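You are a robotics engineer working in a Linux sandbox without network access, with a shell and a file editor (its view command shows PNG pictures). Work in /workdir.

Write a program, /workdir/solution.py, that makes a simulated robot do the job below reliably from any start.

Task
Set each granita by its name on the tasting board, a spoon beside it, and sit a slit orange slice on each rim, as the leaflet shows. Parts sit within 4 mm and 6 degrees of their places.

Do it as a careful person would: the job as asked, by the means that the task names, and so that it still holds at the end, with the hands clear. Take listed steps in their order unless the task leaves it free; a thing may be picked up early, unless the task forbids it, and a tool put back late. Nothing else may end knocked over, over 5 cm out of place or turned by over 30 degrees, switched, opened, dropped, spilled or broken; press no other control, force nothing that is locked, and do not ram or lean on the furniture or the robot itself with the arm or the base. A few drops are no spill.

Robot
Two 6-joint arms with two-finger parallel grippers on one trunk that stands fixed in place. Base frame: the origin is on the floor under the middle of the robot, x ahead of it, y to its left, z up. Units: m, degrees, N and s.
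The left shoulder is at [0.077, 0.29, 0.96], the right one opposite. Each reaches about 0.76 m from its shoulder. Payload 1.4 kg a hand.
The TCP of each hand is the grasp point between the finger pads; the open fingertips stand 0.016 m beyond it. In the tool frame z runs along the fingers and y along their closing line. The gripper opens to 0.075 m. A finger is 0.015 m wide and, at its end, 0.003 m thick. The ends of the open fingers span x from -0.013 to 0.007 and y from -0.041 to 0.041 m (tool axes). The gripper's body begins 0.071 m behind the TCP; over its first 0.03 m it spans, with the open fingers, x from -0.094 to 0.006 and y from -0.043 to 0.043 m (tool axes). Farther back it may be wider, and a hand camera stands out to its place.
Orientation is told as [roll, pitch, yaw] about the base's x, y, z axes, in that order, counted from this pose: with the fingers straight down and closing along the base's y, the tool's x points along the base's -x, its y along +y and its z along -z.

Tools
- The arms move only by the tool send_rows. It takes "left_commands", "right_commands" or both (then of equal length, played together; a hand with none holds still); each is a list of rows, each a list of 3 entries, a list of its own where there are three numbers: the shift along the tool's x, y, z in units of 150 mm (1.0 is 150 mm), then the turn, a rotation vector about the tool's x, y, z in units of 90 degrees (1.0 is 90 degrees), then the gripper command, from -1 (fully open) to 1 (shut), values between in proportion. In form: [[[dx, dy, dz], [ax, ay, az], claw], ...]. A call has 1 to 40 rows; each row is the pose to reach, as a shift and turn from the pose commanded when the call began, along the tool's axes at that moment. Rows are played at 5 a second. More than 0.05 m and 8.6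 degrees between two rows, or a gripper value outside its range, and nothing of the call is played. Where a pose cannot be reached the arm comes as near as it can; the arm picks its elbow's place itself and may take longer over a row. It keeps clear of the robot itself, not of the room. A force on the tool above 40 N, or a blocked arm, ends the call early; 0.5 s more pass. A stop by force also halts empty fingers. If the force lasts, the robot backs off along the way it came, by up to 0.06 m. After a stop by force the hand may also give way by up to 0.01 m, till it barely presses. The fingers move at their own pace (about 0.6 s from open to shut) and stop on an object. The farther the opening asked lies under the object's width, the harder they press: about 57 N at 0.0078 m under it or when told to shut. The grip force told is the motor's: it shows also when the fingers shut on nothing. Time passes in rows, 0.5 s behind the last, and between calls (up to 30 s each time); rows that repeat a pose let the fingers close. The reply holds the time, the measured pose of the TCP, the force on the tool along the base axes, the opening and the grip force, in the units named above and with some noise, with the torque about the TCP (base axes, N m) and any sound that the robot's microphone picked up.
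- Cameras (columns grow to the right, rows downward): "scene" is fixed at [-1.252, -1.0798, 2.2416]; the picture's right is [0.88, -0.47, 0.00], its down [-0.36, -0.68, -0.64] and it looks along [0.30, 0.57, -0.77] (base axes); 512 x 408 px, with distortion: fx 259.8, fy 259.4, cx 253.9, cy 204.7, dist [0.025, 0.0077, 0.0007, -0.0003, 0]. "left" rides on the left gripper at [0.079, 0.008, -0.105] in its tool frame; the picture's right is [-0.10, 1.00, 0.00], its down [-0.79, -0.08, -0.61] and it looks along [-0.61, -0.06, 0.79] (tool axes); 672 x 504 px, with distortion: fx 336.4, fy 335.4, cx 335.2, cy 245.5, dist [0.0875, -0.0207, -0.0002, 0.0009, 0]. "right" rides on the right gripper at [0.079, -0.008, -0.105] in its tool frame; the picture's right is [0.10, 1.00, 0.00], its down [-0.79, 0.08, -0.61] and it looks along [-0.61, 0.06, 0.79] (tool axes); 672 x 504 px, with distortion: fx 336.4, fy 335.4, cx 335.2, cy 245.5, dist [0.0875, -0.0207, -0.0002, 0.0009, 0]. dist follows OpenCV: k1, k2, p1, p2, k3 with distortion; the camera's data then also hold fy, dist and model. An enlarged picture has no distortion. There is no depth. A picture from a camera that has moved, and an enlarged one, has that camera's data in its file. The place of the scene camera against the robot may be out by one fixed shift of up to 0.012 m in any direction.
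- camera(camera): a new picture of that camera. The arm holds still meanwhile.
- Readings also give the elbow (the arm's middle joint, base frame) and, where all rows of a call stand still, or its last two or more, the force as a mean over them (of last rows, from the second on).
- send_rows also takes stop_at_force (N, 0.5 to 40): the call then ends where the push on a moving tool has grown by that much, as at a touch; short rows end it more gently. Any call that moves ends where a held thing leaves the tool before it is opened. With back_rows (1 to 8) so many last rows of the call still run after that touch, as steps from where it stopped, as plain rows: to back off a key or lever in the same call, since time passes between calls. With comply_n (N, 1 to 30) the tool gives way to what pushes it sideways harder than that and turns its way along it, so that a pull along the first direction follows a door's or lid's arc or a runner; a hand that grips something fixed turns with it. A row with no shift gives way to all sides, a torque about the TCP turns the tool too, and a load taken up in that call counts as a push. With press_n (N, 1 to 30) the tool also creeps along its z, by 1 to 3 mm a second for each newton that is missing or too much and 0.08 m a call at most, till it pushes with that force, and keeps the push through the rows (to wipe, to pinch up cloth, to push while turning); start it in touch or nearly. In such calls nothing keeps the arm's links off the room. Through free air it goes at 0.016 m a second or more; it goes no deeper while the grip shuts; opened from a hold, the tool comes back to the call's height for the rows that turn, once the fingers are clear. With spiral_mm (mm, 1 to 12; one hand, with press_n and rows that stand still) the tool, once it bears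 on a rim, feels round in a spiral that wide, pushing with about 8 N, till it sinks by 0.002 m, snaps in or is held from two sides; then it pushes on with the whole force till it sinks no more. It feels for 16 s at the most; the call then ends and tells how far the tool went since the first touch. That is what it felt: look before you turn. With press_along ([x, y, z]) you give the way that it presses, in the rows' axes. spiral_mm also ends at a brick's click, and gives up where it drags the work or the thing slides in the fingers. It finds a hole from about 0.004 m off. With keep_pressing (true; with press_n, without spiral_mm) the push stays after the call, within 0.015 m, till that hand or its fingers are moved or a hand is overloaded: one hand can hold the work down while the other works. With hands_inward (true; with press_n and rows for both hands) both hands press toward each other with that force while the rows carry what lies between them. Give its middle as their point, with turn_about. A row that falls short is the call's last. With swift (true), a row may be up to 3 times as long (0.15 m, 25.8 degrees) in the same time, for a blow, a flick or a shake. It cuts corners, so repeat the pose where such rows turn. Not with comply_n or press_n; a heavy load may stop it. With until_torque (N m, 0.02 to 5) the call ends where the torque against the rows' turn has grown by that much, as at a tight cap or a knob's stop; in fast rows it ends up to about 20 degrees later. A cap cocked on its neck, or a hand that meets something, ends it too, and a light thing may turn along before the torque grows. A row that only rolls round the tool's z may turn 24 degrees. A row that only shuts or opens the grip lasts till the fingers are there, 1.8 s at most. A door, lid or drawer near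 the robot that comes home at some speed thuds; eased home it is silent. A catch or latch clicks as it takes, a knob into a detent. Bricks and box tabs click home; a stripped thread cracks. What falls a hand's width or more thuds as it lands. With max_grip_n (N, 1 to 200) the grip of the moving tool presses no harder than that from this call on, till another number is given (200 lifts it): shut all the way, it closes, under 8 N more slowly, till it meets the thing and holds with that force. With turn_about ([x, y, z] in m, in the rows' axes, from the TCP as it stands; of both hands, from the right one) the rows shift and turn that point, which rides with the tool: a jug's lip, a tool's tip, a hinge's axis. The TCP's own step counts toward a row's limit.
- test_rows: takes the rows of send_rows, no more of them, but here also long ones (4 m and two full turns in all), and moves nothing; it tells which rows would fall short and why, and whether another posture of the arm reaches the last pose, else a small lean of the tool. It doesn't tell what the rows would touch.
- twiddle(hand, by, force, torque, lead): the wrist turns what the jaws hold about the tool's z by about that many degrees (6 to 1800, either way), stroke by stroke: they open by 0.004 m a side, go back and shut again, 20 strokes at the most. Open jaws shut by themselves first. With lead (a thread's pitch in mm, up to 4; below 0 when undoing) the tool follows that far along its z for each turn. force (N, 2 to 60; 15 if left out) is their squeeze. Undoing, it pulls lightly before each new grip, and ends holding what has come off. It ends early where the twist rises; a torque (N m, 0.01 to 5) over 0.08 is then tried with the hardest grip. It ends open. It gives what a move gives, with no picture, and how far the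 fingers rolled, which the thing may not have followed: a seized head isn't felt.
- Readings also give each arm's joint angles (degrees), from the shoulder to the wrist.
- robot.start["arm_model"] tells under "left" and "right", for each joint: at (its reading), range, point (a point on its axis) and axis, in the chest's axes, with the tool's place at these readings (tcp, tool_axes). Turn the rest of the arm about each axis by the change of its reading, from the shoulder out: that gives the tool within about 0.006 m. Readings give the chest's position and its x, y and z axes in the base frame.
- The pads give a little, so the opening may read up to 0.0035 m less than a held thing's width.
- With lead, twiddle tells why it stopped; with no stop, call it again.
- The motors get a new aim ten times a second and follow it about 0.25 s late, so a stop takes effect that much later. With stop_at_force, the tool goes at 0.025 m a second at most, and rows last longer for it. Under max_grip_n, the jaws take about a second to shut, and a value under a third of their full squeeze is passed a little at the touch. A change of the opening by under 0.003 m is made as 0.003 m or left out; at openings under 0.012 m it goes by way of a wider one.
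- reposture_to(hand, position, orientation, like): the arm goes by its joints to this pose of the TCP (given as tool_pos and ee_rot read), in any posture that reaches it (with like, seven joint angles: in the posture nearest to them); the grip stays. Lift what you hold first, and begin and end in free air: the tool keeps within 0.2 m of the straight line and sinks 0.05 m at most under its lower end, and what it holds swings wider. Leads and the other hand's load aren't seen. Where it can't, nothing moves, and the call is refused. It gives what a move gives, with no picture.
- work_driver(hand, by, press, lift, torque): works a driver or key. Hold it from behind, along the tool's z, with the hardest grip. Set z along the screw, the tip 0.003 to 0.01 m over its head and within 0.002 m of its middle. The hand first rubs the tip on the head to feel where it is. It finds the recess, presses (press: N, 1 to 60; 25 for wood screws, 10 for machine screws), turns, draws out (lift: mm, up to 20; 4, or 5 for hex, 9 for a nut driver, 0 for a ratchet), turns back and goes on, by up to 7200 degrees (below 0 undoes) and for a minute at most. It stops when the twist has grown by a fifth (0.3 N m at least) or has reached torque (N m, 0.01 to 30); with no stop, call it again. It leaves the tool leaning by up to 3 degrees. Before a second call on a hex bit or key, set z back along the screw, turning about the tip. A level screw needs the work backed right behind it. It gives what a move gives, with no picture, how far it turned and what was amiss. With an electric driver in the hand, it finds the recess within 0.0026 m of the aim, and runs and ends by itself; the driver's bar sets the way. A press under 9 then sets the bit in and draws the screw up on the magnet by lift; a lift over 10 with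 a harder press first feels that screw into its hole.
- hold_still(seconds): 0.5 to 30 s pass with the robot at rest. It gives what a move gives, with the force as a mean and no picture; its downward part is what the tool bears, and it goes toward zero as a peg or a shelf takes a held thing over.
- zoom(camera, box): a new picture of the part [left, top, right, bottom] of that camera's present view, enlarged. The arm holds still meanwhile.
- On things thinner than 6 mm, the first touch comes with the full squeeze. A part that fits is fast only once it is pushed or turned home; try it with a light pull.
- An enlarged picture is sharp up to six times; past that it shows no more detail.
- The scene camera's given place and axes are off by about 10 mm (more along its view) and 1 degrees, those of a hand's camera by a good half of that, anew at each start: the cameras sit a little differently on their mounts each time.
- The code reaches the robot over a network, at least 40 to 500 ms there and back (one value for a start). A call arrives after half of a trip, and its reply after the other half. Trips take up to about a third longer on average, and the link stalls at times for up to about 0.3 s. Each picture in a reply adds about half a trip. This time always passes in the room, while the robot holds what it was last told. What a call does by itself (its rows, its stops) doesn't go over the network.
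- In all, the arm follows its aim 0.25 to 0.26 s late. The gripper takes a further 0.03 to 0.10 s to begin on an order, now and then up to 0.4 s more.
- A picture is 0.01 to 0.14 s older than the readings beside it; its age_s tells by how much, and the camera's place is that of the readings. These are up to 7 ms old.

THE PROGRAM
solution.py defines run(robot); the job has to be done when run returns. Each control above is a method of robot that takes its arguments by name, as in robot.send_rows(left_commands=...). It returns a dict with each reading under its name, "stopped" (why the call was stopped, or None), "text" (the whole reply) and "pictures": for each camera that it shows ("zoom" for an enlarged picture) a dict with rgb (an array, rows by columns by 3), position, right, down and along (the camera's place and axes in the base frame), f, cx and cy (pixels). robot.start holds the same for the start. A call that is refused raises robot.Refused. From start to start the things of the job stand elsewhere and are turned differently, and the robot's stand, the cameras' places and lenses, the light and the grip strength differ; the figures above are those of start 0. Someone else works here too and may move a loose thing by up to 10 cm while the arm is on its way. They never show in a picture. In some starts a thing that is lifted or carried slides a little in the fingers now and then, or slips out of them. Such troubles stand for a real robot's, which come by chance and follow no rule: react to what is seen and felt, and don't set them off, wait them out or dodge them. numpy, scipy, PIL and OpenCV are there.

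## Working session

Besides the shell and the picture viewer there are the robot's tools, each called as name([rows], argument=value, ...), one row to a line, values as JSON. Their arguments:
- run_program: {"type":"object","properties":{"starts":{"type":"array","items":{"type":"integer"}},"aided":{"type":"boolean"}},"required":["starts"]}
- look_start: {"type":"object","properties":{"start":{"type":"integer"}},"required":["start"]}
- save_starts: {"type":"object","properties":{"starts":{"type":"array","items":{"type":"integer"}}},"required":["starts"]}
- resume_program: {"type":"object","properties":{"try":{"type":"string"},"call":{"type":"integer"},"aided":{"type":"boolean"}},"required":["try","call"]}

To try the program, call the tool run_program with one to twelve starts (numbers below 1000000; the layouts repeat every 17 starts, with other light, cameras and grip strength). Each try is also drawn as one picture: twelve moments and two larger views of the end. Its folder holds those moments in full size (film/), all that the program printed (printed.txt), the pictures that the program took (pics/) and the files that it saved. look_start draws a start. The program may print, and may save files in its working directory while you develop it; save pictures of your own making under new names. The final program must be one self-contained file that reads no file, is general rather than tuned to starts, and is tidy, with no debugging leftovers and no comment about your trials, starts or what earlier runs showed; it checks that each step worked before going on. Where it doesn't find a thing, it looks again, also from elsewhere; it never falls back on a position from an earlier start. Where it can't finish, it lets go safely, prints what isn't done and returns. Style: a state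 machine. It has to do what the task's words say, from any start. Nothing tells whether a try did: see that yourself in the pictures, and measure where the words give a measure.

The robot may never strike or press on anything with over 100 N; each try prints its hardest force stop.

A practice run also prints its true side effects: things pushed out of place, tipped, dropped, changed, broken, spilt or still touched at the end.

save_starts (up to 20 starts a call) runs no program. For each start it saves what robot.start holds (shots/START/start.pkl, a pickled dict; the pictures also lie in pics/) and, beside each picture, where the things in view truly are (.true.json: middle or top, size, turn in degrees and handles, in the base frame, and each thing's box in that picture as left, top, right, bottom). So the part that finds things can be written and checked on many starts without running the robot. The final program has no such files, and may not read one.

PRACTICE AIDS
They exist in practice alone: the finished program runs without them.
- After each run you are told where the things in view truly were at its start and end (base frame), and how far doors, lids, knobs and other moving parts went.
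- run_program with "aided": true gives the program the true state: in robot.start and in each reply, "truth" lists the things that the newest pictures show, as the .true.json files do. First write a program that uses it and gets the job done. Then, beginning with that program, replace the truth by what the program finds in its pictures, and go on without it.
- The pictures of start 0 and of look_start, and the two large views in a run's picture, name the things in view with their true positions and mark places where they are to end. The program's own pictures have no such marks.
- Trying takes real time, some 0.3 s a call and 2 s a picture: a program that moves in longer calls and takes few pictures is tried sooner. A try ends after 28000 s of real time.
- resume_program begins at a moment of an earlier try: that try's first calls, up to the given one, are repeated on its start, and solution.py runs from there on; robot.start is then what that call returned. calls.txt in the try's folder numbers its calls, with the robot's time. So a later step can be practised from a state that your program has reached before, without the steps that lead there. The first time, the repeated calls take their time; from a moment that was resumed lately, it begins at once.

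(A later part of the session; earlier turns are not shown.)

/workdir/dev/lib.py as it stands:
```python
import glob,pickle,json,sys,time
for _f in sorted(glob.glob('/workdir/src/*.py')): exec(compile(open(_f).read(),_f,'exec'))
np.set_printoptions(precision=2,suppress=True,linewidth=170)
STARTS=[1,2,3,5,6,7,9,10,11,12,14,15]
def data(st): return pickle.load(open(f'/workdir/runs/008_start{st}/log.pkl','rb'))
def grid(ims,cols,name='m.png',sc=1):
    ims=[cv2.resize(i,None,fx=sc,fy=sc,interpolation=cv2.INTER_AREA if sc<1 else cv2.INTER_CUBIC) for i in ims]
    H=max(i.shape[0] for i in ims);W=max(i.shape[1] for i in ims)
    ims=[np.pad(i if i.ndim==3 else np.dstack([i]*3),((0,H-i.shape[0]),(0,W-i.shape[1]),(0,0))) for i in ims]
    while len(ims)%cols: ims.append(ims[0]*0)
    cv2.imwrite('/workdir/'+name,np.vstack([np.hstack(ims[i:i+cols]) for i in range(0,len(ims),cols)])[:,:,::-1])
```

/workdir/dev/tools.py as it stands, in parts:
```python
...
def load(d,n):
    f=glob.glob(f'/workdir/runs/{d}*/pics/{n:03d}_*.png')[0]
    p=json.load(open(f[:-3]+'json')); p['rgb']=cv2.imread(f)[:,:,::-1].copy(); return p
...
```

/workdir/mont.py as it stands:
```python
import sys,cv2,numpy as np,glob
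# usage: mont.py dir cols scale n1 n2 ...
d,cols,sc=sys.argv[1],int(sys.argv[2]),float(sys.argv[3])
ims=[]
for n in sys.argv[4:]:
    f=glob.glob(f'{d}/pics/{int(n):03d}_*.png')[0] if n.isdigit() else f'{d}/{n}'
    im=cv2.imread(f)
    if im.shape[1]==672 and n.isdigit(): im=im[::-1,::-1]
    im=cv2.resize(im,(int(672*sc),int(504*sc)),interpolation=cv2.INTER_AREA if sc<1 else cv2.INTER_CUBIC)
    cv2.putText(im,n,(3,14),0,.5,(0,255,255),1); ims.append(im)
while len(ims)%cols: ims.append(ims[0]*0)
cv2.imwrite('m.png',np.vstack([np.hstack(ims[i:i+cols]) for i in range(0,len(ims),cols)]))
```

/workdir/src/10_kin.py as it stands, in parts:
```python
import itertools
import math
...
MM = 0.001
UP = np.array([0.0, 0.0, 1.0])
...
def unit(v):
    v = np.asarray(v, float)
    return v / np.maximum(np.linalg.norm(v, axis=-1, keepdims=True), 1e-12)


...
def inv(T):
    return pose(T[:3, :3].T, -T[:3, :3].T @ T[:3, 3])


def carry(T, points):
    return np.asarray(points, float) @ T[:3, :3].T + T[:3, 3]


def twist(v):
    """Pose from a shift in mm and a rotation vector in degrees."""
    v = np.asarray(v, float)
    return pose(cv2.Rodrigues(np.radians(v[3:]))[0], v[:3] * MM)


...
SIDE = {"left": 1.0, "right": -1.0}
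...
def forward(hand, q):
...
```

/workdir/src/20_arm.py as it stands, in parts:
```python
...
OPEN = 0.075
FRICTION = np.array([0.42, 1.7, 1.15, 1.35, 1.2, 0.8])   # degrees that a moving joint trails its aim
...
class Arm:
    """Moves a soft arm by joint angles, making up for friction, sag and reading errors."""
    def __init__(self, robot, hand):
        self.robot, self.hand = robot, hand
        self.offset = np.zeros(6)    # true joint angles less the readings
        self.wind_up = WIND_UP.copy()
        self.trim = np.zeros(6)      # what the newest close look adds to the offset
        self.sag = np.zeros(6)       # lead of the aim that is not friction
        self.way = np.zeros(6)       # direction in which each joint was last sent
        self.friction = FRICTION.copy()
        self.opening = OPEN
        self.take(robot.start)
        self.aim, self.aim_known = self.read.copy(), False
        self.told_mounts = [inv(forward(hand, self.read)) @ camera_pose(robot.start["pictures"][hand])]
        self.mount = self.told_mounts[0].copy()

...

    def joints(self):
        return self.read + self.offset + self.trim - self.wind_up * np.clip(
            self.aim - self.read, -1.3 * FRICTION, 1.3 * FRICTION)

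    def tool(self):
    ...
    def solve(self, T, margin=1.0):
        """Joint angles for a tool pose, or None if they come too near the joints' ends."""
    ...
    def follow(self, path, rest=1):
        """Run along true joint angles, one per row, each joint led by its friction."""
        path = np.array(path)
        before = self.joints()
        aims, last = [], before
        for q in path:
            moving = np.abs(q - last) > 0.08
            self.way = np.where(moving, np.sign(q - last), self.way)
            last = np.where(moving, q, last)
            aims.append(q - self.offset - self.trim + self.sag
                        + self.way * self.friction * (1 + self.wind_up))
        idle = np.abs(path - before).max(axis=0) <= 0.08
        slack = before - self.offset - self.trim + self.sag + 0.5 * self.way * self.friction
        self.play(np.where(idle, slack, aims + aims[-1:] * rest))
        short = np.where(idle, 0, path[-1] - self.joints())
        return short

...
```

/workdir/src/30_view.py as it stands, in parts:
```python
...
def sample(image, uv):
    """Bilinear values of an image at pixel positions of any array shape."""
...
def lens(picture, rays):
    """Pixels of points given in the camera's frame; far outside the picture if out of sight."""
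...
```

View /workdir/m.png

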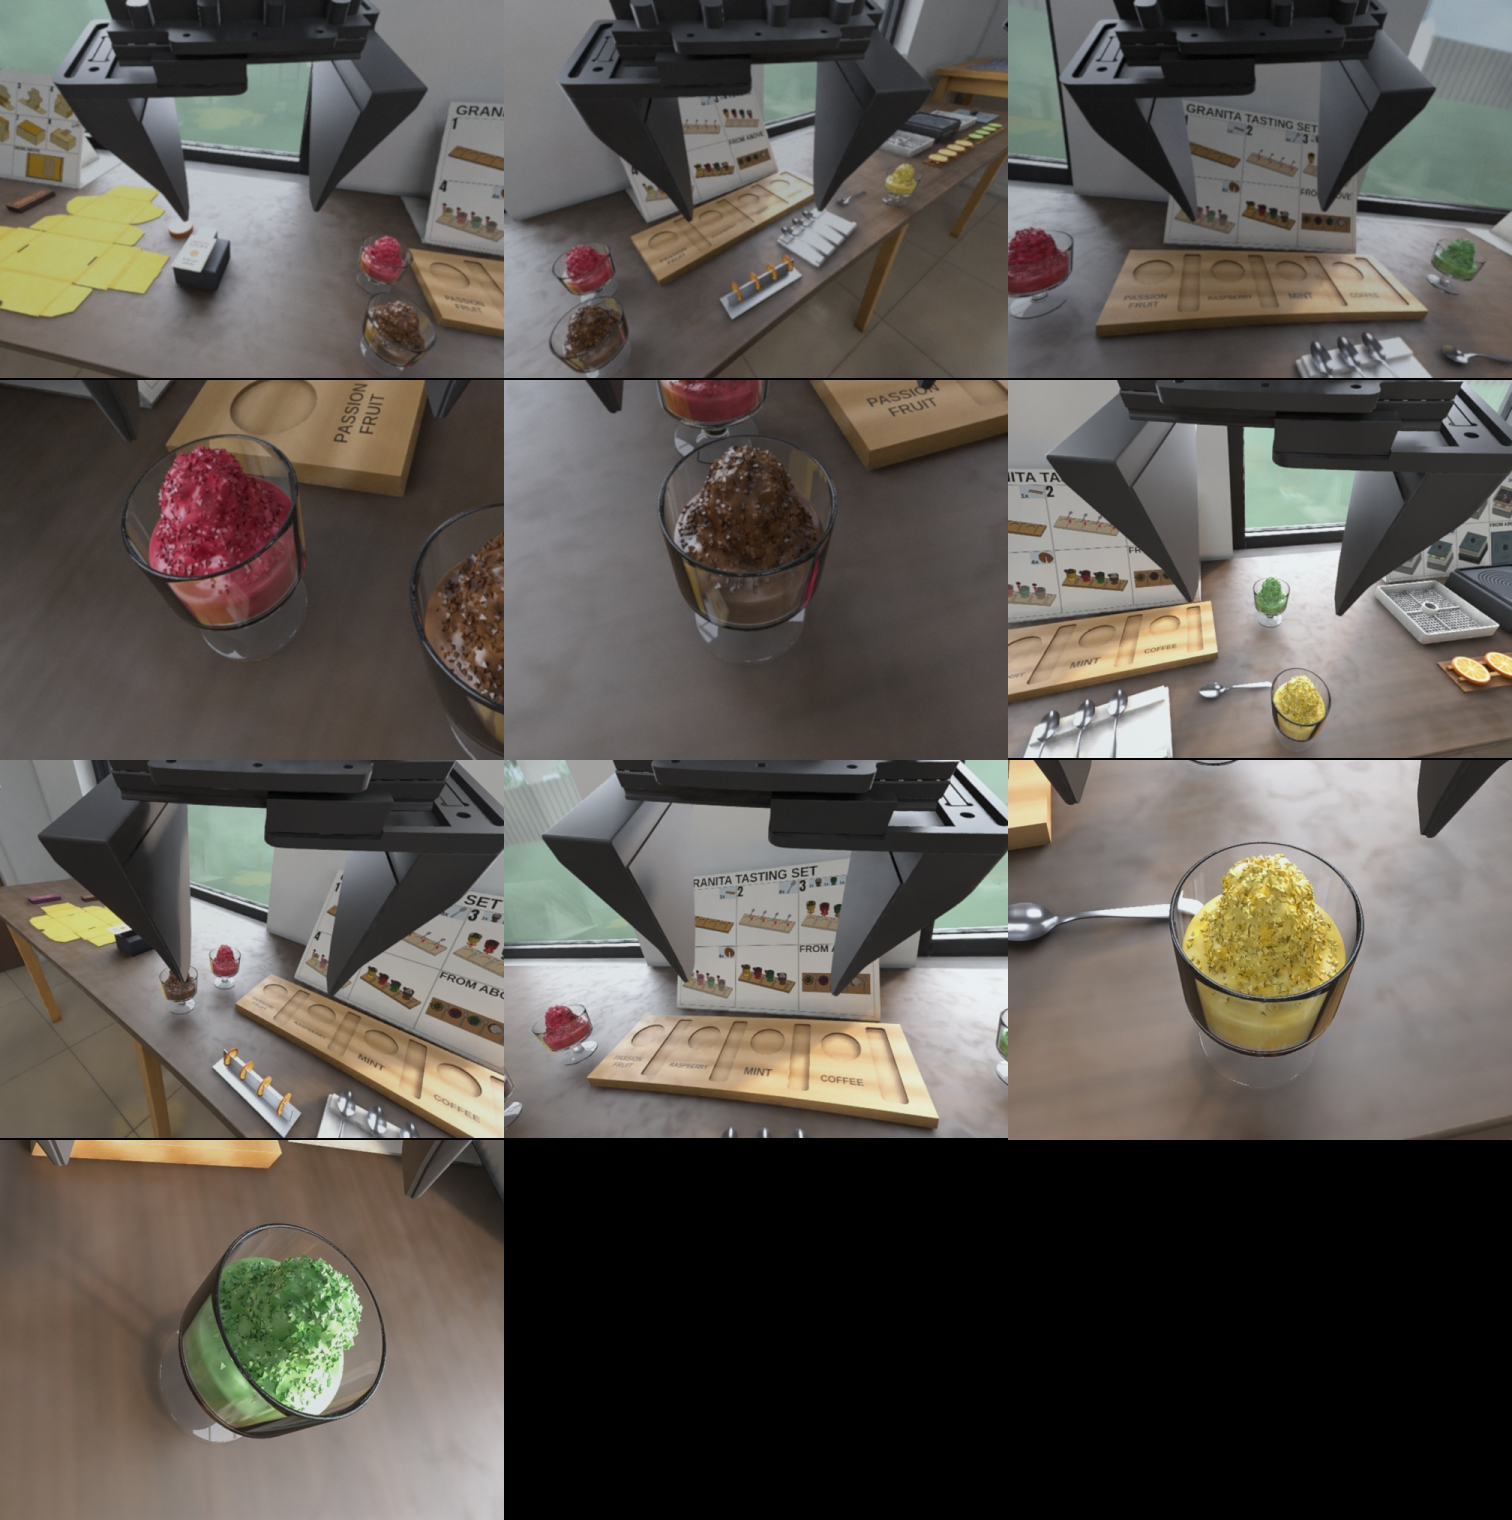

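```bash
cd /workdir && cat > t.py <<'E'
exec(open('dev/lib.py').read())
ims=[]
for st,h in ((3,'right'),(7,'left'),(12,'right')):
    out,truth,log,start=data(st)
    P=[o['p']['rgb'] for o in out if o['hand']==h and o['tag'] in('survey','whole','cal')]
    G=[]
    for p in P:
        g=cv2.GaussianBlur(np.log(p.mean(2).astype(np.float32)+15),(0,0),.8)
        G.append(np.dstack([cv2.Sobel(g,-1,1,0),cv2.Sobel(g,-1,0,1)])/8)
    m=np.linalg.norm(np.median(G,0),axis=2)
    ims.append(np.clip(m*2000,0,255).astype(np.uint8)[160:]); ims.append(np.clip(np.mean(P,0)*1.6,0,255).astype(np.uint8)[160:])
grid(ims,2)
E
python3 t.py
```

```text
(no output)
```

View /workdir/m.png

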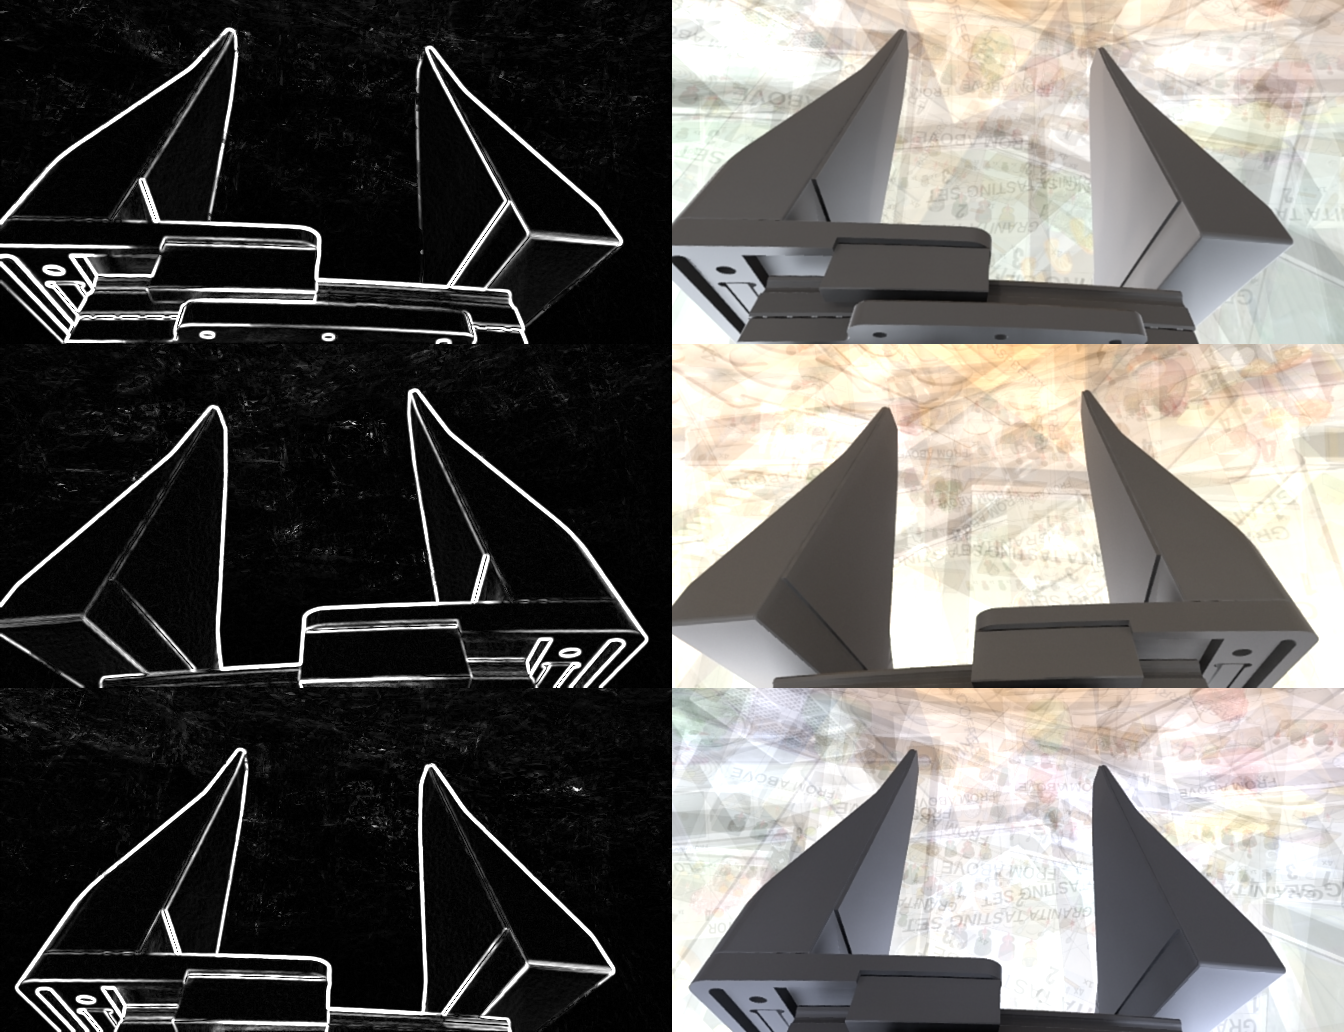

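```bash
cd /workdir && python3 - <<'E'
s=open('src/30_view.py').read()
s+='''

def strokes(corners, step, closed=False):
    """Short strokes (pairs of points, m) spaced along a polyline that is given in mm."""
    corners = np.array(list(corners) + list(corners[:1]) * closed, float)
    along = np.r_[0, np.cumsum(np.linalg.norm(np.diff(corners, axis=0), axis=1))]
    count = max(1, round(along[-1] / step))
    at = (np.arange(count)[:, None] + [0.5, 0.52]) * along[-1] / count
    return np.stack([np.interp(at, along, c) for c in corners.T], -1) * MM


def circle(radius, z, count=48, centre=(0, 0), span=(0, 360)):
    """Strokes along a level circle that is given in mm, anticlockwise."""
    a = np.radians(span[0] + (np.arange(count)[:, None] + [0.5, 0.52]) * (span[1] - span[0]) / count)
    return np.stack([centre[0] + radius * np.cos(a), centre[1] + radius * np.sin(a), z + 0 * a], -1) * MM


def edge_peaks(strength, reach, count=4):
    """The strongest peaks in profiles across an outline: offsets in pixels and weights up to 1."""
    before, here, after = strength[:, :-2], strength[:, 1:-1], strength[:, 2:]
    middle = here.shape[1] // 2
    peak = (here > before) & (here >= after) & (np.abs(np.arange(here.shape[1]) - middle) <= reach[:, None])
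    offset = np.arange(here.shape[1]) - middle + 0.5 * (after - before) / np.maximum(2 * here - before - after, 1e-6)
    height = np.where(peak, np.maximum(here, 0), 0)
    best = np.argsort(-height, axis=1)[:, :count]
    height = np.take_along_axis(height, best, 1)
    weight = height ** 2 / (height ** 2 + 1) * (0.6 + 0.4 * height / (height[:, :1] + 1e-9))
    return np.where(height > 0, np.take_along_axis(offset, best, 1), 1e3), weight


def agree(J, offsets, weights, blur, x, scatter, tries):
    """The change of x that lays most strokes on a peak, annealed from several random starts."""
    changes = np.random.default_rng(0).normal(size=(tries, len(x))) * scatter
    changes[0] = 0
    widest = max(1.0, 0.5 * scatter * np.median(np.linalg.norm(J, axis=1) / blur))
    for width in list(np.geomspace(widest, 1.0, 7)) + [1.0, 1.0]:
        sigma = width * blur
        miss = offsets - (changes @ J.T)[:, :, None]
        likely = weights / (1 + (miss / sigma[:, None]) ** 2 / 4) ** 2
        pick = likely.argmax(axis=2)[:, :, None]
        miss, likely = np.take_along_axis(miss, pick, 2)[..., 0], np.take_along_axis(likely, pick, 2)[..., 0]
        weighted = (0.5 * likely / sigma ** 2)[:, None, :] * J.T
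        knowledge = weighted @ J + np.eye(len(x))
        changes += np.linalg.solve(knowledge, weighted @ miss[..., None] - (x + changes)[..., None])[..., 0]
    best = np.argmax(likely.sum(axis=1) - 0.5 * np.sum((x + changes) ** 2, axis=1))
    return changes[best], knowledge[best], likely[best], miss[best]


Fit = collections.namedtuple("Fit", "x covariance match seen")


def snap(shape, place, views, spread, start=None, scatters=(1.0, 0.25, 0.0), tries=24):
    """Fit a shape's outline to the edges in pictures.

    place(x, view) is the shape's pose in a camera's frame, spread the uncertainty of x (values
    or a matrix root), and shape(eye) gives (kind of edge, strokes) pairs as seen from a point.
    The result tells how well the visible strokes match, and what share of them is visible.
    """
    root = np.diag(spread) if np.ndim(spread) == 1 else spread
    x = np.zeros(root.shape[1]) if start is None else np.linalg.lstsq(root, start, rcond=None)[0]
    for scatter in scatters:
        parts, total = [], 0
        for view in views:
            T = place(root @ x, view)
            nudged = np.array([place(root @ (x + 0.01 * e), view) for e in np.eye(len(x))])
            for kind, lines in shape(inv(T)[:3, 3]):
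                total += len(lines)
                lines = lines[view.shows(carry(T, lines[:, 0]))]
                if not len(lines):
                    continue
                uv = lens(view.picture, carry(T, lines))
                normal = unit(uv[:, 1] - uv[:, 0])[:, ::-1] * [-1, 1]
                moved = lens(view.picture, lines[:, 0] @ nudged[:, :3, :3].transpose(0, 2, 1) + nudged[:, None, :3, 3])
                J = np.sum((moved - uv[:, 0]) * normal, axis=2).T / 0.01
                reach = np.minimum(2.5 * scatter * np.linalg.norm(J, axis=1), 70) + 4
                strength = view.across(kind, uv[:, 0], normal, int(reach.max()) + 1)
                scale = view.picture["f"] * MM / carry(T, lines[:, 0])[:, 2]
                parts.append((J, *edge_peaks(strength, reach), np.hypot(*BLUR[kind] * np.c_[scale ** 0, scale].T)))
        if sum(len(part[0]) for part in parts) < 8:
            return Fit(root @ x, root @ root.T, 0.0, 0.0)
        change, knowledge, likely, _ = agree(*map(np.concatenate, zip(*parts)), x, scatter, tries if scatter else 1)
        x = x + change
    return Fit(root @ x, root @ np.linalg.solve(knowledge, root.T), likely.mean(), len(likely) / total)
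'''
open('src/30_view.py','w').write(s)
s=open('src/10_kin.py').read().replace('import itertools','import collections\nimport itertools');open('src/10_kin.py','w').write(s)
E
cat > dev/fing.py <<'E'
exec(open('dev/lib.py').read())
from scipy.optimize import least_squares
import os
class R: pass
if not os.path.exists('dev/fing.pkl'):
  D=[]
  for st in STARTS:
    out,truth,log,start=data(st); r=R(); r.start=start
    for h in SIDE:
        def grad(p):
            g=cv2.GaussianBlur(np.sqrt(p.mean(2).astype(np.float32)+5),(0,0),.7)
            return np.dstack([cv2.Sobel(g,-1,1,0),cv2.Sobel(g,-1,0,1)])/8
        O=[o for o in out if o['hand']==h and o['tag'] in('survey','whole','cal')]
        pic={k:v for k,v in O[0]['p'].items() if k!='rgb'}
        V=[(np.median([o['width'] for o in O]),np.median([grad(o['p']['rgb']) for o in O],0))]+[(o['width'],grad(o['p']['rgb'])) for o in out if o['hand']==h and o['tag']=='finger'][1:]
        D.append(dict(st=st,h=h,pic=pic,V=V,mount=Arm(r,h).mount))
  pickle.dump(D,open('dev/fing.pkl','wb'))
D=pickle.load(open('dev/fing.pkl','rb'))
BLUR={'g':np.array([[.6],[.3]])}
class V:
    def __init__(s,pic,g): s.picture=pic;s.g=g
    def shows(s,r):
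        uv=lens(s.picture,r); return (uv>4).all(1)&(uv<[667,499]).all(1)
    def across(s,kind,uv,n,reach):
        return np.abs(np.sum(sample(s.g,uv[:,None]+np.arange(-reach,reach+1)[None,:,None]*n[:,None])*n[:,None],2))/.15
outer=np.array([[3,1.5,15],[3,3.5,4],[3,6.2,-9],[3,14,-28],[3,23,-52]]); far=np.array([[0,0,15],[-5,0,9],[-15,0,-5],[-35,0,-30]]); tip=np.array([[2,.3,16],[2,1.1,16]]); rack=np.array([[5,-20,-52],[5,10,-52]])
P=np.vstack([outer,far,tip,rack]).astype(float); segs=[(0,1,6),(1,2,6),(2,3,8),(3,4,8),(5,6,4),(6,7,6),(7,8,6),(9,10,2)]
def lines(P,w,h):
    L=[]
    for s in (1,-1):
        for a,b,n in segs+[(11,12,10)]*(s==SIDE[h] and w>.07):
            if a in(5,6,7) and w<.02: continue
            t=((np.arange(n)[:,None]+[.5,.52])/n)[...,None]; L.append(((P[a]*(1-t)+P[b]*t)*MM+[0,w/2,0])*[1,s,1])
    return np.vstack(L)
X=np.zeros((len(D),6))
for it in range(5):
    obs=[]
    for i,d in enumerate(D):
        w,g=d['V'][0]
        if it<3:
            f=snap(lambda e:[('g',lines(P,w,d['h']))],lambda x,v:inv(d['mount']@twist(x)),[V(d['pic'],g)],[5,5,8,.6,.6,.6],start=X[i],scatters=(1.3,.7,.2,0),tries=40); X[i]=f.x
            if it==2: print(d['st'],d['h'],f.x,round(f.match,2),[v[0] for v in d['V']])
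        for w,g in d['V']:
            v=V(d['pic'],g); r=carry(inv(d['mount']@twist(X[i])),lines(P,w,d['h'])); uv=lens(d['pic'],r); n=unit(uv[:,1]-uv[:,0])[:,::-1]*[-1,1]; re=[12,8,5,3,3][it]
            o,wt=edge_peaks(v.across(0,uv[:,0],n,re+1),np.full(len(n),re),1); ok=v.shows(r[:,0])&(wt[:,0]>.4)
            obs.append((i,w,uv[:,0]+o*n*ok[:,None],n*ok[:,None]))
    P0=P.copy()
    def res(z):
        Q=z[:P.size].reshape(-1,3);Y=z[P.size:].reshape(-1,6);c={}
        T=[inv(d['mount']@twist(y)) for d,y in zip(D,Y)]
        r=np.concatenate([np.sum((lens(D[i]['pic'],carry(T[i],(c[(w,D[i]['h'])] if (w,D[i]['h']) in c else c.setdefault((w,D[i]['h']),lines(Q,w,D[i]['h'])[:,0]))))-uv)*n,1) for i,w,uv,n in obs])
        res.r=r
        return np.r_[r/np.sqrt(1+r*r/2)**.9,(Y/[5,5,8,.6,.6,.6]).ravel(),(Q-P0).ravel()/6,(Q[[0,1,2,3,4,5,6,7,8,9],2]-[15,4,-9,-28,-50,15,9,-5,-30,16])*3,(Q[[9,10,11,12],1]-P0[[9,10,11,12],1])*9]
    z=least_squares(res,np.r_[P.ravel(),X.ravel()],max_nfev=6).x; P=z[:P.size].reshape(-1,3);X=z[P.size:].reshape(-1,6)
    print(it,np.median(np.abs(res.r[res.r!=0])))
print(P);print(X.mean(0),X.std(0)); pickle.dump((P,X),open('dev/fingP.pkl','wb'))
E
time python3 dev/fing.py
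```

```text
Traceback (most recent call last):
  File "/workdir/dev/fing.py", line 41, in <module>
    f=snap(lambda e:[('g',lines(P,w,d['h']))],lambda x,v:inv(d['mount']@twist(x)),[V(d['pic'],g)],[5,5,8,.6,.6,.6],start=X[i],scatters=(1.3,.7,.2,0),tries=40); X[i]=f.x
  File "/workdir/src/30_view.py", line 93, in snap
    for kind, lines in shape(inv(T)[:3, 3]):
                       ~~~~~^^^^^^^^^^^^^^^
  File "/workdir/dev/fing.py", line 41, in <lambda>
    f=snap(lambda e:[('g',lines(P,w,d['h']))],lambda x,v:inv(d['mount']@twist(x)),[V(d['pic'],g)],[5,5,8,.6,.6,.6],start=X[i],scatters=(1.3,.7,.2,0),tries=40); X[i]=f.x
                          ~~~~~^^^^^^^^^^^^
  File "/workdir/dev/fing.py", line 31, in lines
    for a,b,n in segs+[(11,12,10)]*(s==SIDE[h] and w>.07):
                      ~~~~~~~~~~~~^^~~~~~~~~~~~~~~~~~~~~~
TypeError: can't multiply sequence by non-int of type 'numpy.bool'

real	0m6.181s
user	0m5.156s
sys	0m1.008s
```

```bash
cd /workdir && sed -i 's/\*(s==SIDE\[h\] and w>.07)/*bool(s==SIDE[h] and w>.07)/' dev/fing.py && export OPENBLAS_NUM_THREADS=1 && time python3 dev/fing.py | cut -c1-110
```

```text
0 0.5317128562292646
1 0.3582076625741476
1 left [ 3.41 -4.53  6.29  0.34  0.14  0.11] 0.86 [np.float64(0.0751), 0.04, 0.0]
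1 right [  6.25 -10.42   2.01   0.26  -0.03  -0.46] 0.87 [np.float64(0.0751), 0.04, 0.0]
2 left [ 1.14 -2.42  6.62  0.17  0.49  0.23] 0.88 [np.float64(0.0749), 0.0399, 0.0]
2 right [ 9.53  1.8  -2.13 -0.11 -0.12 -0.44] 0.88 [np.float64(0.0749), 0.0399, 0.0]
3 left [ 0.48 -1.89 -8.63 -0.   -0.23 -0.47] 0.85 [np.float64(0.0749), 0.0402, 0.0]
3 right [ 1.39  2.07  8.69  0.01  0.2  -0.15] 0.84 [np.float64(0.0749), 0.0402, 0.0]
5 left [-4.11  3.39  6.34 -0.11 -0.14 -0.65] 0.88 [np.float64(0.075), 0.0399, 0.0]
5 right [-2.65 -3.    3.08  0.05 -0.26  0.54] 0.85 [np.float64(0.075), 0.0399, 0.0]
6 left [-1.79 -1.01  3.97  0.14  0.04  0.06] 0.88 [np.float64(0.075), 0.0401, 0.0]
6 right [-1.43 -6.22  0.59 -0.58 -0.18 -0.28] 0.87 [np.float64(0.075), 0.0401, 0.0]
7 left [ 7.09 -3.15 10.85  0.16  0.56 -0.02] 0.86 [np.float64(0.075), 0.04, 0.0]
7 right [-1.41  0.64  6.21 -0.64 -0.28  0.08] 0.85 [np.float64(0.075), 0.04, 0.0]
9 left [-2.07 -7.13  5.67 -0.31  0.12  0.08] 0.88 [np.float64(0.075), 0.04, 0.0]
9 right [ 1.02 -2.67  0.22  0.41 -0.3   0.28] 0.88 [np.float64(0.075), 0.04, 0.0]
10 left [-7.1   2.95 -4.49 -0.62 -0.37 -0.17] 0.88 [np.float64(0.075), 0.04, 0.0]
10 right [ 5.67 -0.79  3.78  0.13  0.08 -0.33] 0.88 [np.float64(0.075), 0.04, 0.0]
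11 left [-2.28 -1.52  4.25  0.41  0.07 -0.18] 0.88 [np.float64(0.075), 0.04, 0.0]
11 right [-5.11  6.82 10.13 -0.35 -0.47 -0.4 ] 0.85 [np.float64(0.075), 0.04, 0.0]
12 left [ 0.82  1.53 -0.89  0.16  0.31  0.05] 0.88 [np.float64(0.0751), 0.04, 0.0]
12 right [-0.51 -8.28  3.22  0.41 -0.   -0.1 ] 0.87 [np.float64(0.0751), 0.04, 0.0]
14 left [-6.38  1.13  9.38 -0.07  0.19  0.3 ] 0.88 [np.float64(0.075), 0.04, 0.0]
14 right [-1.85  3.02  4.7  -0.15 -0.02  0.53] 0.86 [np.float64(0.075), 0.04, 0.0]
15 left [-5.31  4.54 -0.26 -0.11 -0.11 -0.02] 0.88 [np.float64(0.0751), 0.04, 0.0]
15 right [ 2.19 -0.1  -7.03 -0.24  0.09  0.49] 0.86 [np.float64(0.0751), 0.04, 0.0]
2 0.31915052128796095
3 0.303662898168483
4 0.3007269883261152
[[  6.42   2.06  15.  ]
 [  6.37   4.01   4.  ]
 [  6.55   6.24  -9.25]
 [  6.71  13.94 -28.  ]
 [  6.83  22.91 -50.  ]
 [-10.59  -0.1   15.  ]
 [-16.47  -0.14   8.85]
 [-28.55   0.5   -4.97]
 [-51.46   2.12 -30.  ]
 [  7.09   0.24  16.01]
 [  6.8    1.1   16.25]
 [  4.6  -20.   -56.9 ]
 [ 20.24  10.   -40.84]]
[-0.14 -2.    6.49  0.07 -0.   -0.04] [4.17 4.15 5.01 0.33 0.31 0.36]
real	0m42.473s
user	0m41.815s
sys	0m0.305s
```

```bash
cd /workdir && cat dev/e2.py; ls runs/004_start0/pics | grep png | tr '\n' ' '
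```

```text
def rows_to(robot, hand, Tc, Tn, claw, n=1, hold=0, **kw):
    D = np.linalg.inv(Tc) @ Tn
    rv = Rot.from_matrix(D[:3,:3]).as_rotvec(degrees=True)
    rows = [[list(map(float, D[:3,3]*k/n/0.15)), list(map(float, rv*k/n/90)), claw] for k in list(range(1,n+1))+[n]*hold]
    return robot.send_rows(**{hand+'_commands': rows}, **kw)
def run(robot):
    np.set_printoptions(precision=2,suppress=True,linewidth=160)
    x = X(robot)
    x.go('right', pose(tool_rot(0, 45), [0.5, -0.25, 0.95]))
    x.look('left', [0.40, 0.12, 1.03], [0.42, -0.25, 1.0], roll=0) or x.look('left', [0.30, 0.12, 1.06], [0.42, -0.25, 1.0], roll=0)
    x.pic('left'); x.zoom_at('left', [0.42, -0.25, 1.0], 0.14); x.zoom_at('left', [0.49, -0.25, 0.96], 0.06)
    x.go('left', pose(tool_rot(0, 20), [0.35, 0.3, 1.0]))
    x.look('right', [0.45, -0.15, 1.14], [0.637, -0.107, 0.768])
    x.pic('right'); x.zoom_at('right', [0.637, -0.23, 0.768], 0.14); x.zoom_at('right', [0.637, 0.01, 0.768], 0.14)
    x.look('right', [0.24, -0.42, 0.83], [0.484, -0.437, 0.80], off=20)
    x.pic('right'); x.zoom_at('right', [0.484, -0.437, 0.805], 0.09)
    x.go('right', pose(tool_rot(0, 45), [0.35, -0.35, 1.0]))
    # joint response
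    T0 = pose(tool_rot(15, 45), [0.62, -0.15, 0.90]); q0 = ik('right', T0)
    r = x.go('right', T0); Tc = T0; data=[]
    def meas(r): return ik('right', read_pose(r,'right'))
    for k in range(3):
        r = robot.hold_still(seconds=2); print('hold', r['time'], meas(r)-q0)
    for a in [0,.25,.5,.75,1,1.25,1.5,1.55,1.6,1.65,1.7,1.7,1.5,1.25,1,.75,.5,.25,0,-.25,-.5,-.75,-1,-1.05,-1.1,-1.15,-1.15,1.5,-1.5,1.5]:
        qc = q0 + a*np.array([1,1.5,-1.5,4,3,3]); Tn = fk('right', qc)
        r = rows_to(robot,'right',Tc,Tn,-1,n=1 if np.abs(Tn-Tc).max()<.05 else 4); Tc = Tn
        print(a, r['time'], meas(r)-q0, meas(r)-qc, r['right_contact_force'], r['right_torque'], r['stopped'])
        x.note(r, qc)
    x.save()
000_left.png 000_right.png 000_scene.png 003_left.png 004_zoom.png 005_zoom.png 007_right.png 008_zoom.png 010_zoom.png 012_right.png 013_zoom.png 
```

```bash
cd /workdir && python3 mont.py runs/004_start0 2 1 4 5 13 8
```

```text
(no output)
```

View /workdir/m.png

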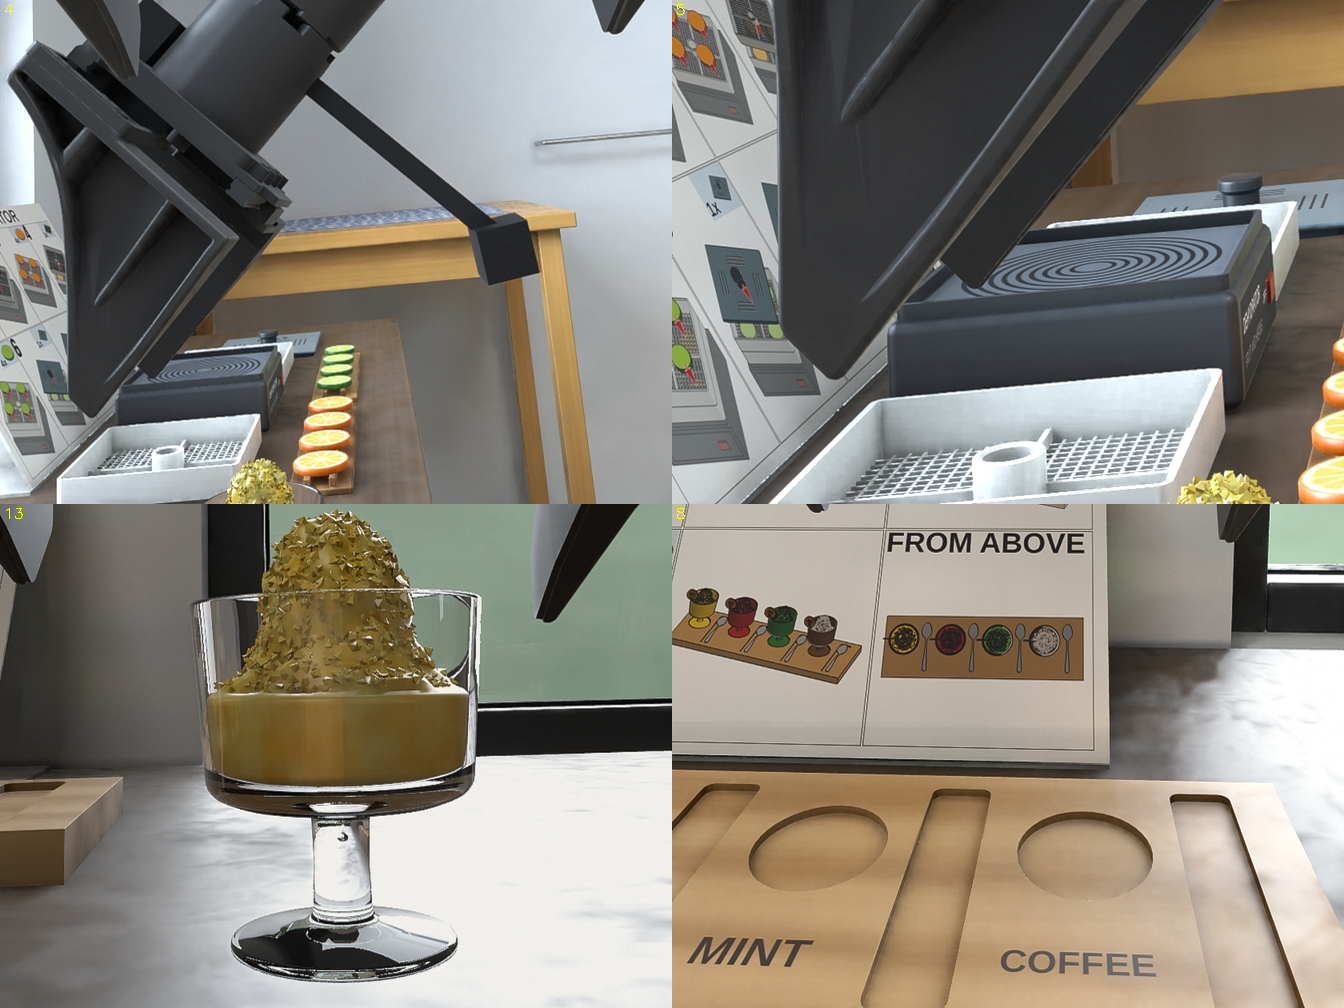

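```bash
cd /workdir && python3 - <<'E'
s=open('src/20_arm.py').read()
s=s.replace('''        self.trim = np.zeros(6)      # what the newest close look adds to the offset
''','').replace(' - self.trim','').replace('''        self.trim = np.zeros(6)
''','')
s=s.replace('''    def joints(self):
        return self.read + self.offset + self.trim - self.wind_up * np.clip(
            self.aim - self.read, -1.3 * FRICTION, 1.3 * FRICTION)
''','''    def lag(self):
        return np.clip(self.aim - self.read, -1.3 * FRICTION, 1.3 * FRICTION)

    def joints(self):
        return self.read + self.offset - self.wind_up * self.lag()
''')
open('src/20_arm.py','w').write(s)
s=open('src/30_view.py').read()
s=s.replace('''def strokes(''','''BLUR = {"edge": (0.6, 0.3), "hand": (0.6, 0.3), "wood": (2.5, 1.5), "line": (0.7, 0.3), "peel": (0.9, 0.3)}


class View:
    """A hand camera's picture, with the arm's state at that moment."""

    def __init__(self, arm, picture):
        self.arm, self.picture = arm, picture
        self.read, self.lag, self.width = arm.read.copy(), arm.lag(), arm.width
        self.rgb = cv2.GaussianBlur(picture["rgb"].astype(np.float32), (0, 0), 0.7)
        self.free = np.zeros(self.rgb.shape[:2], np.uint8)
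        self.free[4:-4, 4:-4] = 1
        self.slope = None

    def mask_hand(self, margin=4):
        hand = np.zeros_like(self.free)
        for piece in hand_pieces(self.width):
            uv = lens(self.picture, carry(inv(self.arm.mount), piece))
            cv2.fillConvexPoly(hand, cv2.convexHull(uv.astype(np.int32)), 1)
        self.free[4:-4, 4:-4] = 1 - cv2.dilate(hand, np.ones((2 * margin + 1,) * 2))[4:-4, 4:-4]
        return self

    def camera(self, error=0.0):
        arm = self.arm
        return forward(arm.hand, self.read + arm.offset - arm.wind_up * self.lag + error) @ arm.mount

    def shows(self, rays):
        return (sample(self.free, lens(self.picture, rays)) > 0) & (rays[..., 2] > 0.02)

    def at(self, points, image=None):
        """The picture's values at points of the room, and which of them it shows."""
        rays = carry(inv(self.camera()), points)
        return sample(self.rgb if image is None else image, lens(self.picture, rays)), self.shows(rays)

    def across(self, kind, uv, normal, reach):
        """Strength of an edge of this kind along each normal, where 1 is just about telling."""
        spots = uv[:, None] + np.arange(-reach - 6, reach + 7)[:, None] * normal[:, None]
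        if kind == "hand":
            return np.abs(np.sum(sample(self.slope, spots) * normal[:, None], axis=2))[:, 6:-6] / 0.15
        along = normal[:, None, ::-1] * [-1.5, 1.5]
        rgb = sample(self.rgb, np.array([spots - along, spots, spots + along])).mean(axis=0)
        smooth = ndimage.gaussian_filter1d
        if kind == "edge":
            strength = np.linalg.norm(smooth(np.sqrt(rgb + 5), 0.7, 1, order=1), axis=2) / 0.15
        elif kind == "line":
            size = max(0.9, self.picture["f"] / 520)
            strength = smooth(np.sqrt(rgb.mean(axis=2) + 5), size, 1, order=2, truncate=5) * size ** 2 / 0.15
        elif kind == "wood":
            strength = -smooth(yellowness(rgb), 1.8, 1, order=1) / 0.015
        else:
            strength = -smooth(orangeness(rgb), 1.2, 1, order=1) / 0.03
        return strength[:, 6:-6]


def yellowness(rgb):
    return (rgb[..., 1] - rgb[..., 2]) / (rgb[..., 1] + rgb[..., 2] + 12)


def orangeness(rgb):
    return (rgb[..., 0] - rgb[..., 2]) / (rgb[..., 0] + rgb[..., 2] + 12)


def floor_grid(x, y, z, step):
    """Points of a level grid; rows run along y and columns along x."""
    xs, ys = np.meshgrid(np.arange(*x, step), np.arange(*y, step))
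    return np.dstack([xs, ys, np.full_like(xs, z)])


def strokes(''').replace("np.hypot(*BLUR[kind] * np.c_[scale ** 0, scale].T)","np.hypot(BLUR[kind][0], BLUR[kind][1] * scale)")
open('src/30_view.py','w').write(s)
open('src/40_shapes.py','w').write('''

# ---------------------------------------------------------------- shapes, in mm

TABLE = 0.75
BOARD_TOP = TABLE + 0.018
FINGER_BACK = [(6.4, 2.06, 15), (6.4, 4.0, 4), (6.55, 6.24, -9.25), (6.7, 13.94, -28), (6.8, 22.9, -50)]
FINGER_EDGE = [(-10.6, -0.1, 15), (-16.5, -0.14, 8.85), (-28.55, 0.5, -5), (-51.5, 2.12, -30)]
FINGER_TIP = [(7.1, 0.24, 16), (6.8, 1.1, 16.25)]


def hand_pieces(width):
    """Convex pieces of the gripper, as the hand's own camera sees it."""
    tip = FINGER_TIP + FINGER_BACK[:3] + FINGER_EDGE + [(6.5, 0, -9)]
    root = FINGER_BACK[2:] + FINGER_EDGE[2:] + [(6.5, 0, -9), (6.8, 28, -62), (-80, 2, -62)]
    pieces = [(np.array(part) * MM + [0, width / 2, 0]) * [1, side, 1] for part in (tip, root) for side in (1, -1)]
    return pieces + [np.array([(8, y, z) for y in (-50, 0, 50) for z in (-53, -75)]) * MM]


def open_fingers(eye):
    one = np.vstack([strokes(FINGER_BACK, 2), strokes(FINGER_EDGE, 3), strokes(FINGER_TIP, 0.3)]) + [0, OPEN / 2, 0]
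    return [("hand", np.vstack([one, one * [1, -1, 1]]))]


PITCH = 116
RECESS, RECESS_RADIUS = (-198, 17.7), 29
SLOT, SLOT_SIZE = (-142, 0), (29, 126)
BOARD_CORNERS = np.array([(-245, -75, 0), (245, -75, 0), (245, 75, 0), (-245, 75, 0)])


def board_sides(eye):
    """The board's upper edges, and for each whether the side below it faces the eye."""
    for a, b in zip(BOARD_CORNERS, np.roll(BOARD_CORNERS, -1, axis=0)):
        yield strokes([a, b], 9), np.cross(b - a, UP) @ (eye / MM - a) > 0


def board_outline(eye):
    return [("wood", np.vstack([edge - facing * 0.018 * UP for edge, facing in board_sides(eye)]))]


def board_edges(eye):
    lines = []
    for edge, facing in board_sides(eye):
        lines += [edge] + [edge[::2] - 0.018 * UP] * int(facing)
    for k in range(4):
        x, (w, h) = SLOT[0] + k * PITCH, np.array(SLOT_SIZE) / 2
        lines.append(circle(RECESS_RADIUS, 0, 24, (RECESS[0] + k * PITCH, RECESS[1])))
        for s in (1, -1):
            lines += [strokes([(x + s * w, 6 - h, 0), (x + s * w, h - 6, 0)], 12),
                      strokes([(x - 9, s * h, 0), (x + 9, s * h, 0)], 6)]
    return [("edge", np.vstack(lines))]
''')
s=open('dev/lib.py').read()
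s='import os;os.environ["OPENBLAS_NUM_THREADS"]="1"\n'+s+'''
class _R: pass
def load(st):
    out,truth,log,start=data(st); r=_R(); r.start=start; arms={h:Arm(r,h) for h in SIDE}; V=[]
    for o in out:
        a=arms[o['hand']]; a.read,a.aim,a.width=o['read'],o['aim'],o['width']; v=View(a,o['p']); v.tag=o['tag']; v.hand=a.hand; V.append(v)
    return arms,V,lambda n:[t for t in truth if n in t['name']]
def draw(v,shape,T,col=(0,255,0),im=None):
    im=v.picture['rgb'].copy() if im is None else im
    for k,L in shape(inv(T)[:3,3]):
        r=carry(T,L[:,0])
        for p,ok in zip(lens(v.picture,r),v.shows(r)): cv2.circle(im,tuple((p*16).astype(int).tolist()),14,col if ok else (0,0,255),-1,cv2.LINE_AA,4)
    return im
'''
open('dev/lib.py','w').write(s)
E
cat > t.py <<'E'
exec(open('dev/lib.py').read())
ims=[]
for st in STARTS:
    arms,V,get=load(st)
    G=floor_grid((0,.95),(-.75,.55),.768,.004)
    for h in SIDE:
        v=[v for v in V if v.tag=='survey' and v.hand==h][1].mask_hand(14)
        c,ok=v.at(G); y=yellowness(c); 
        ims.append((c*ok[...,None]).astype(np.uint8).transpose(1,0,2)[::-1,::-1])
grid(ims,4)
E
python3 t.py
```

```text
(no output)
```

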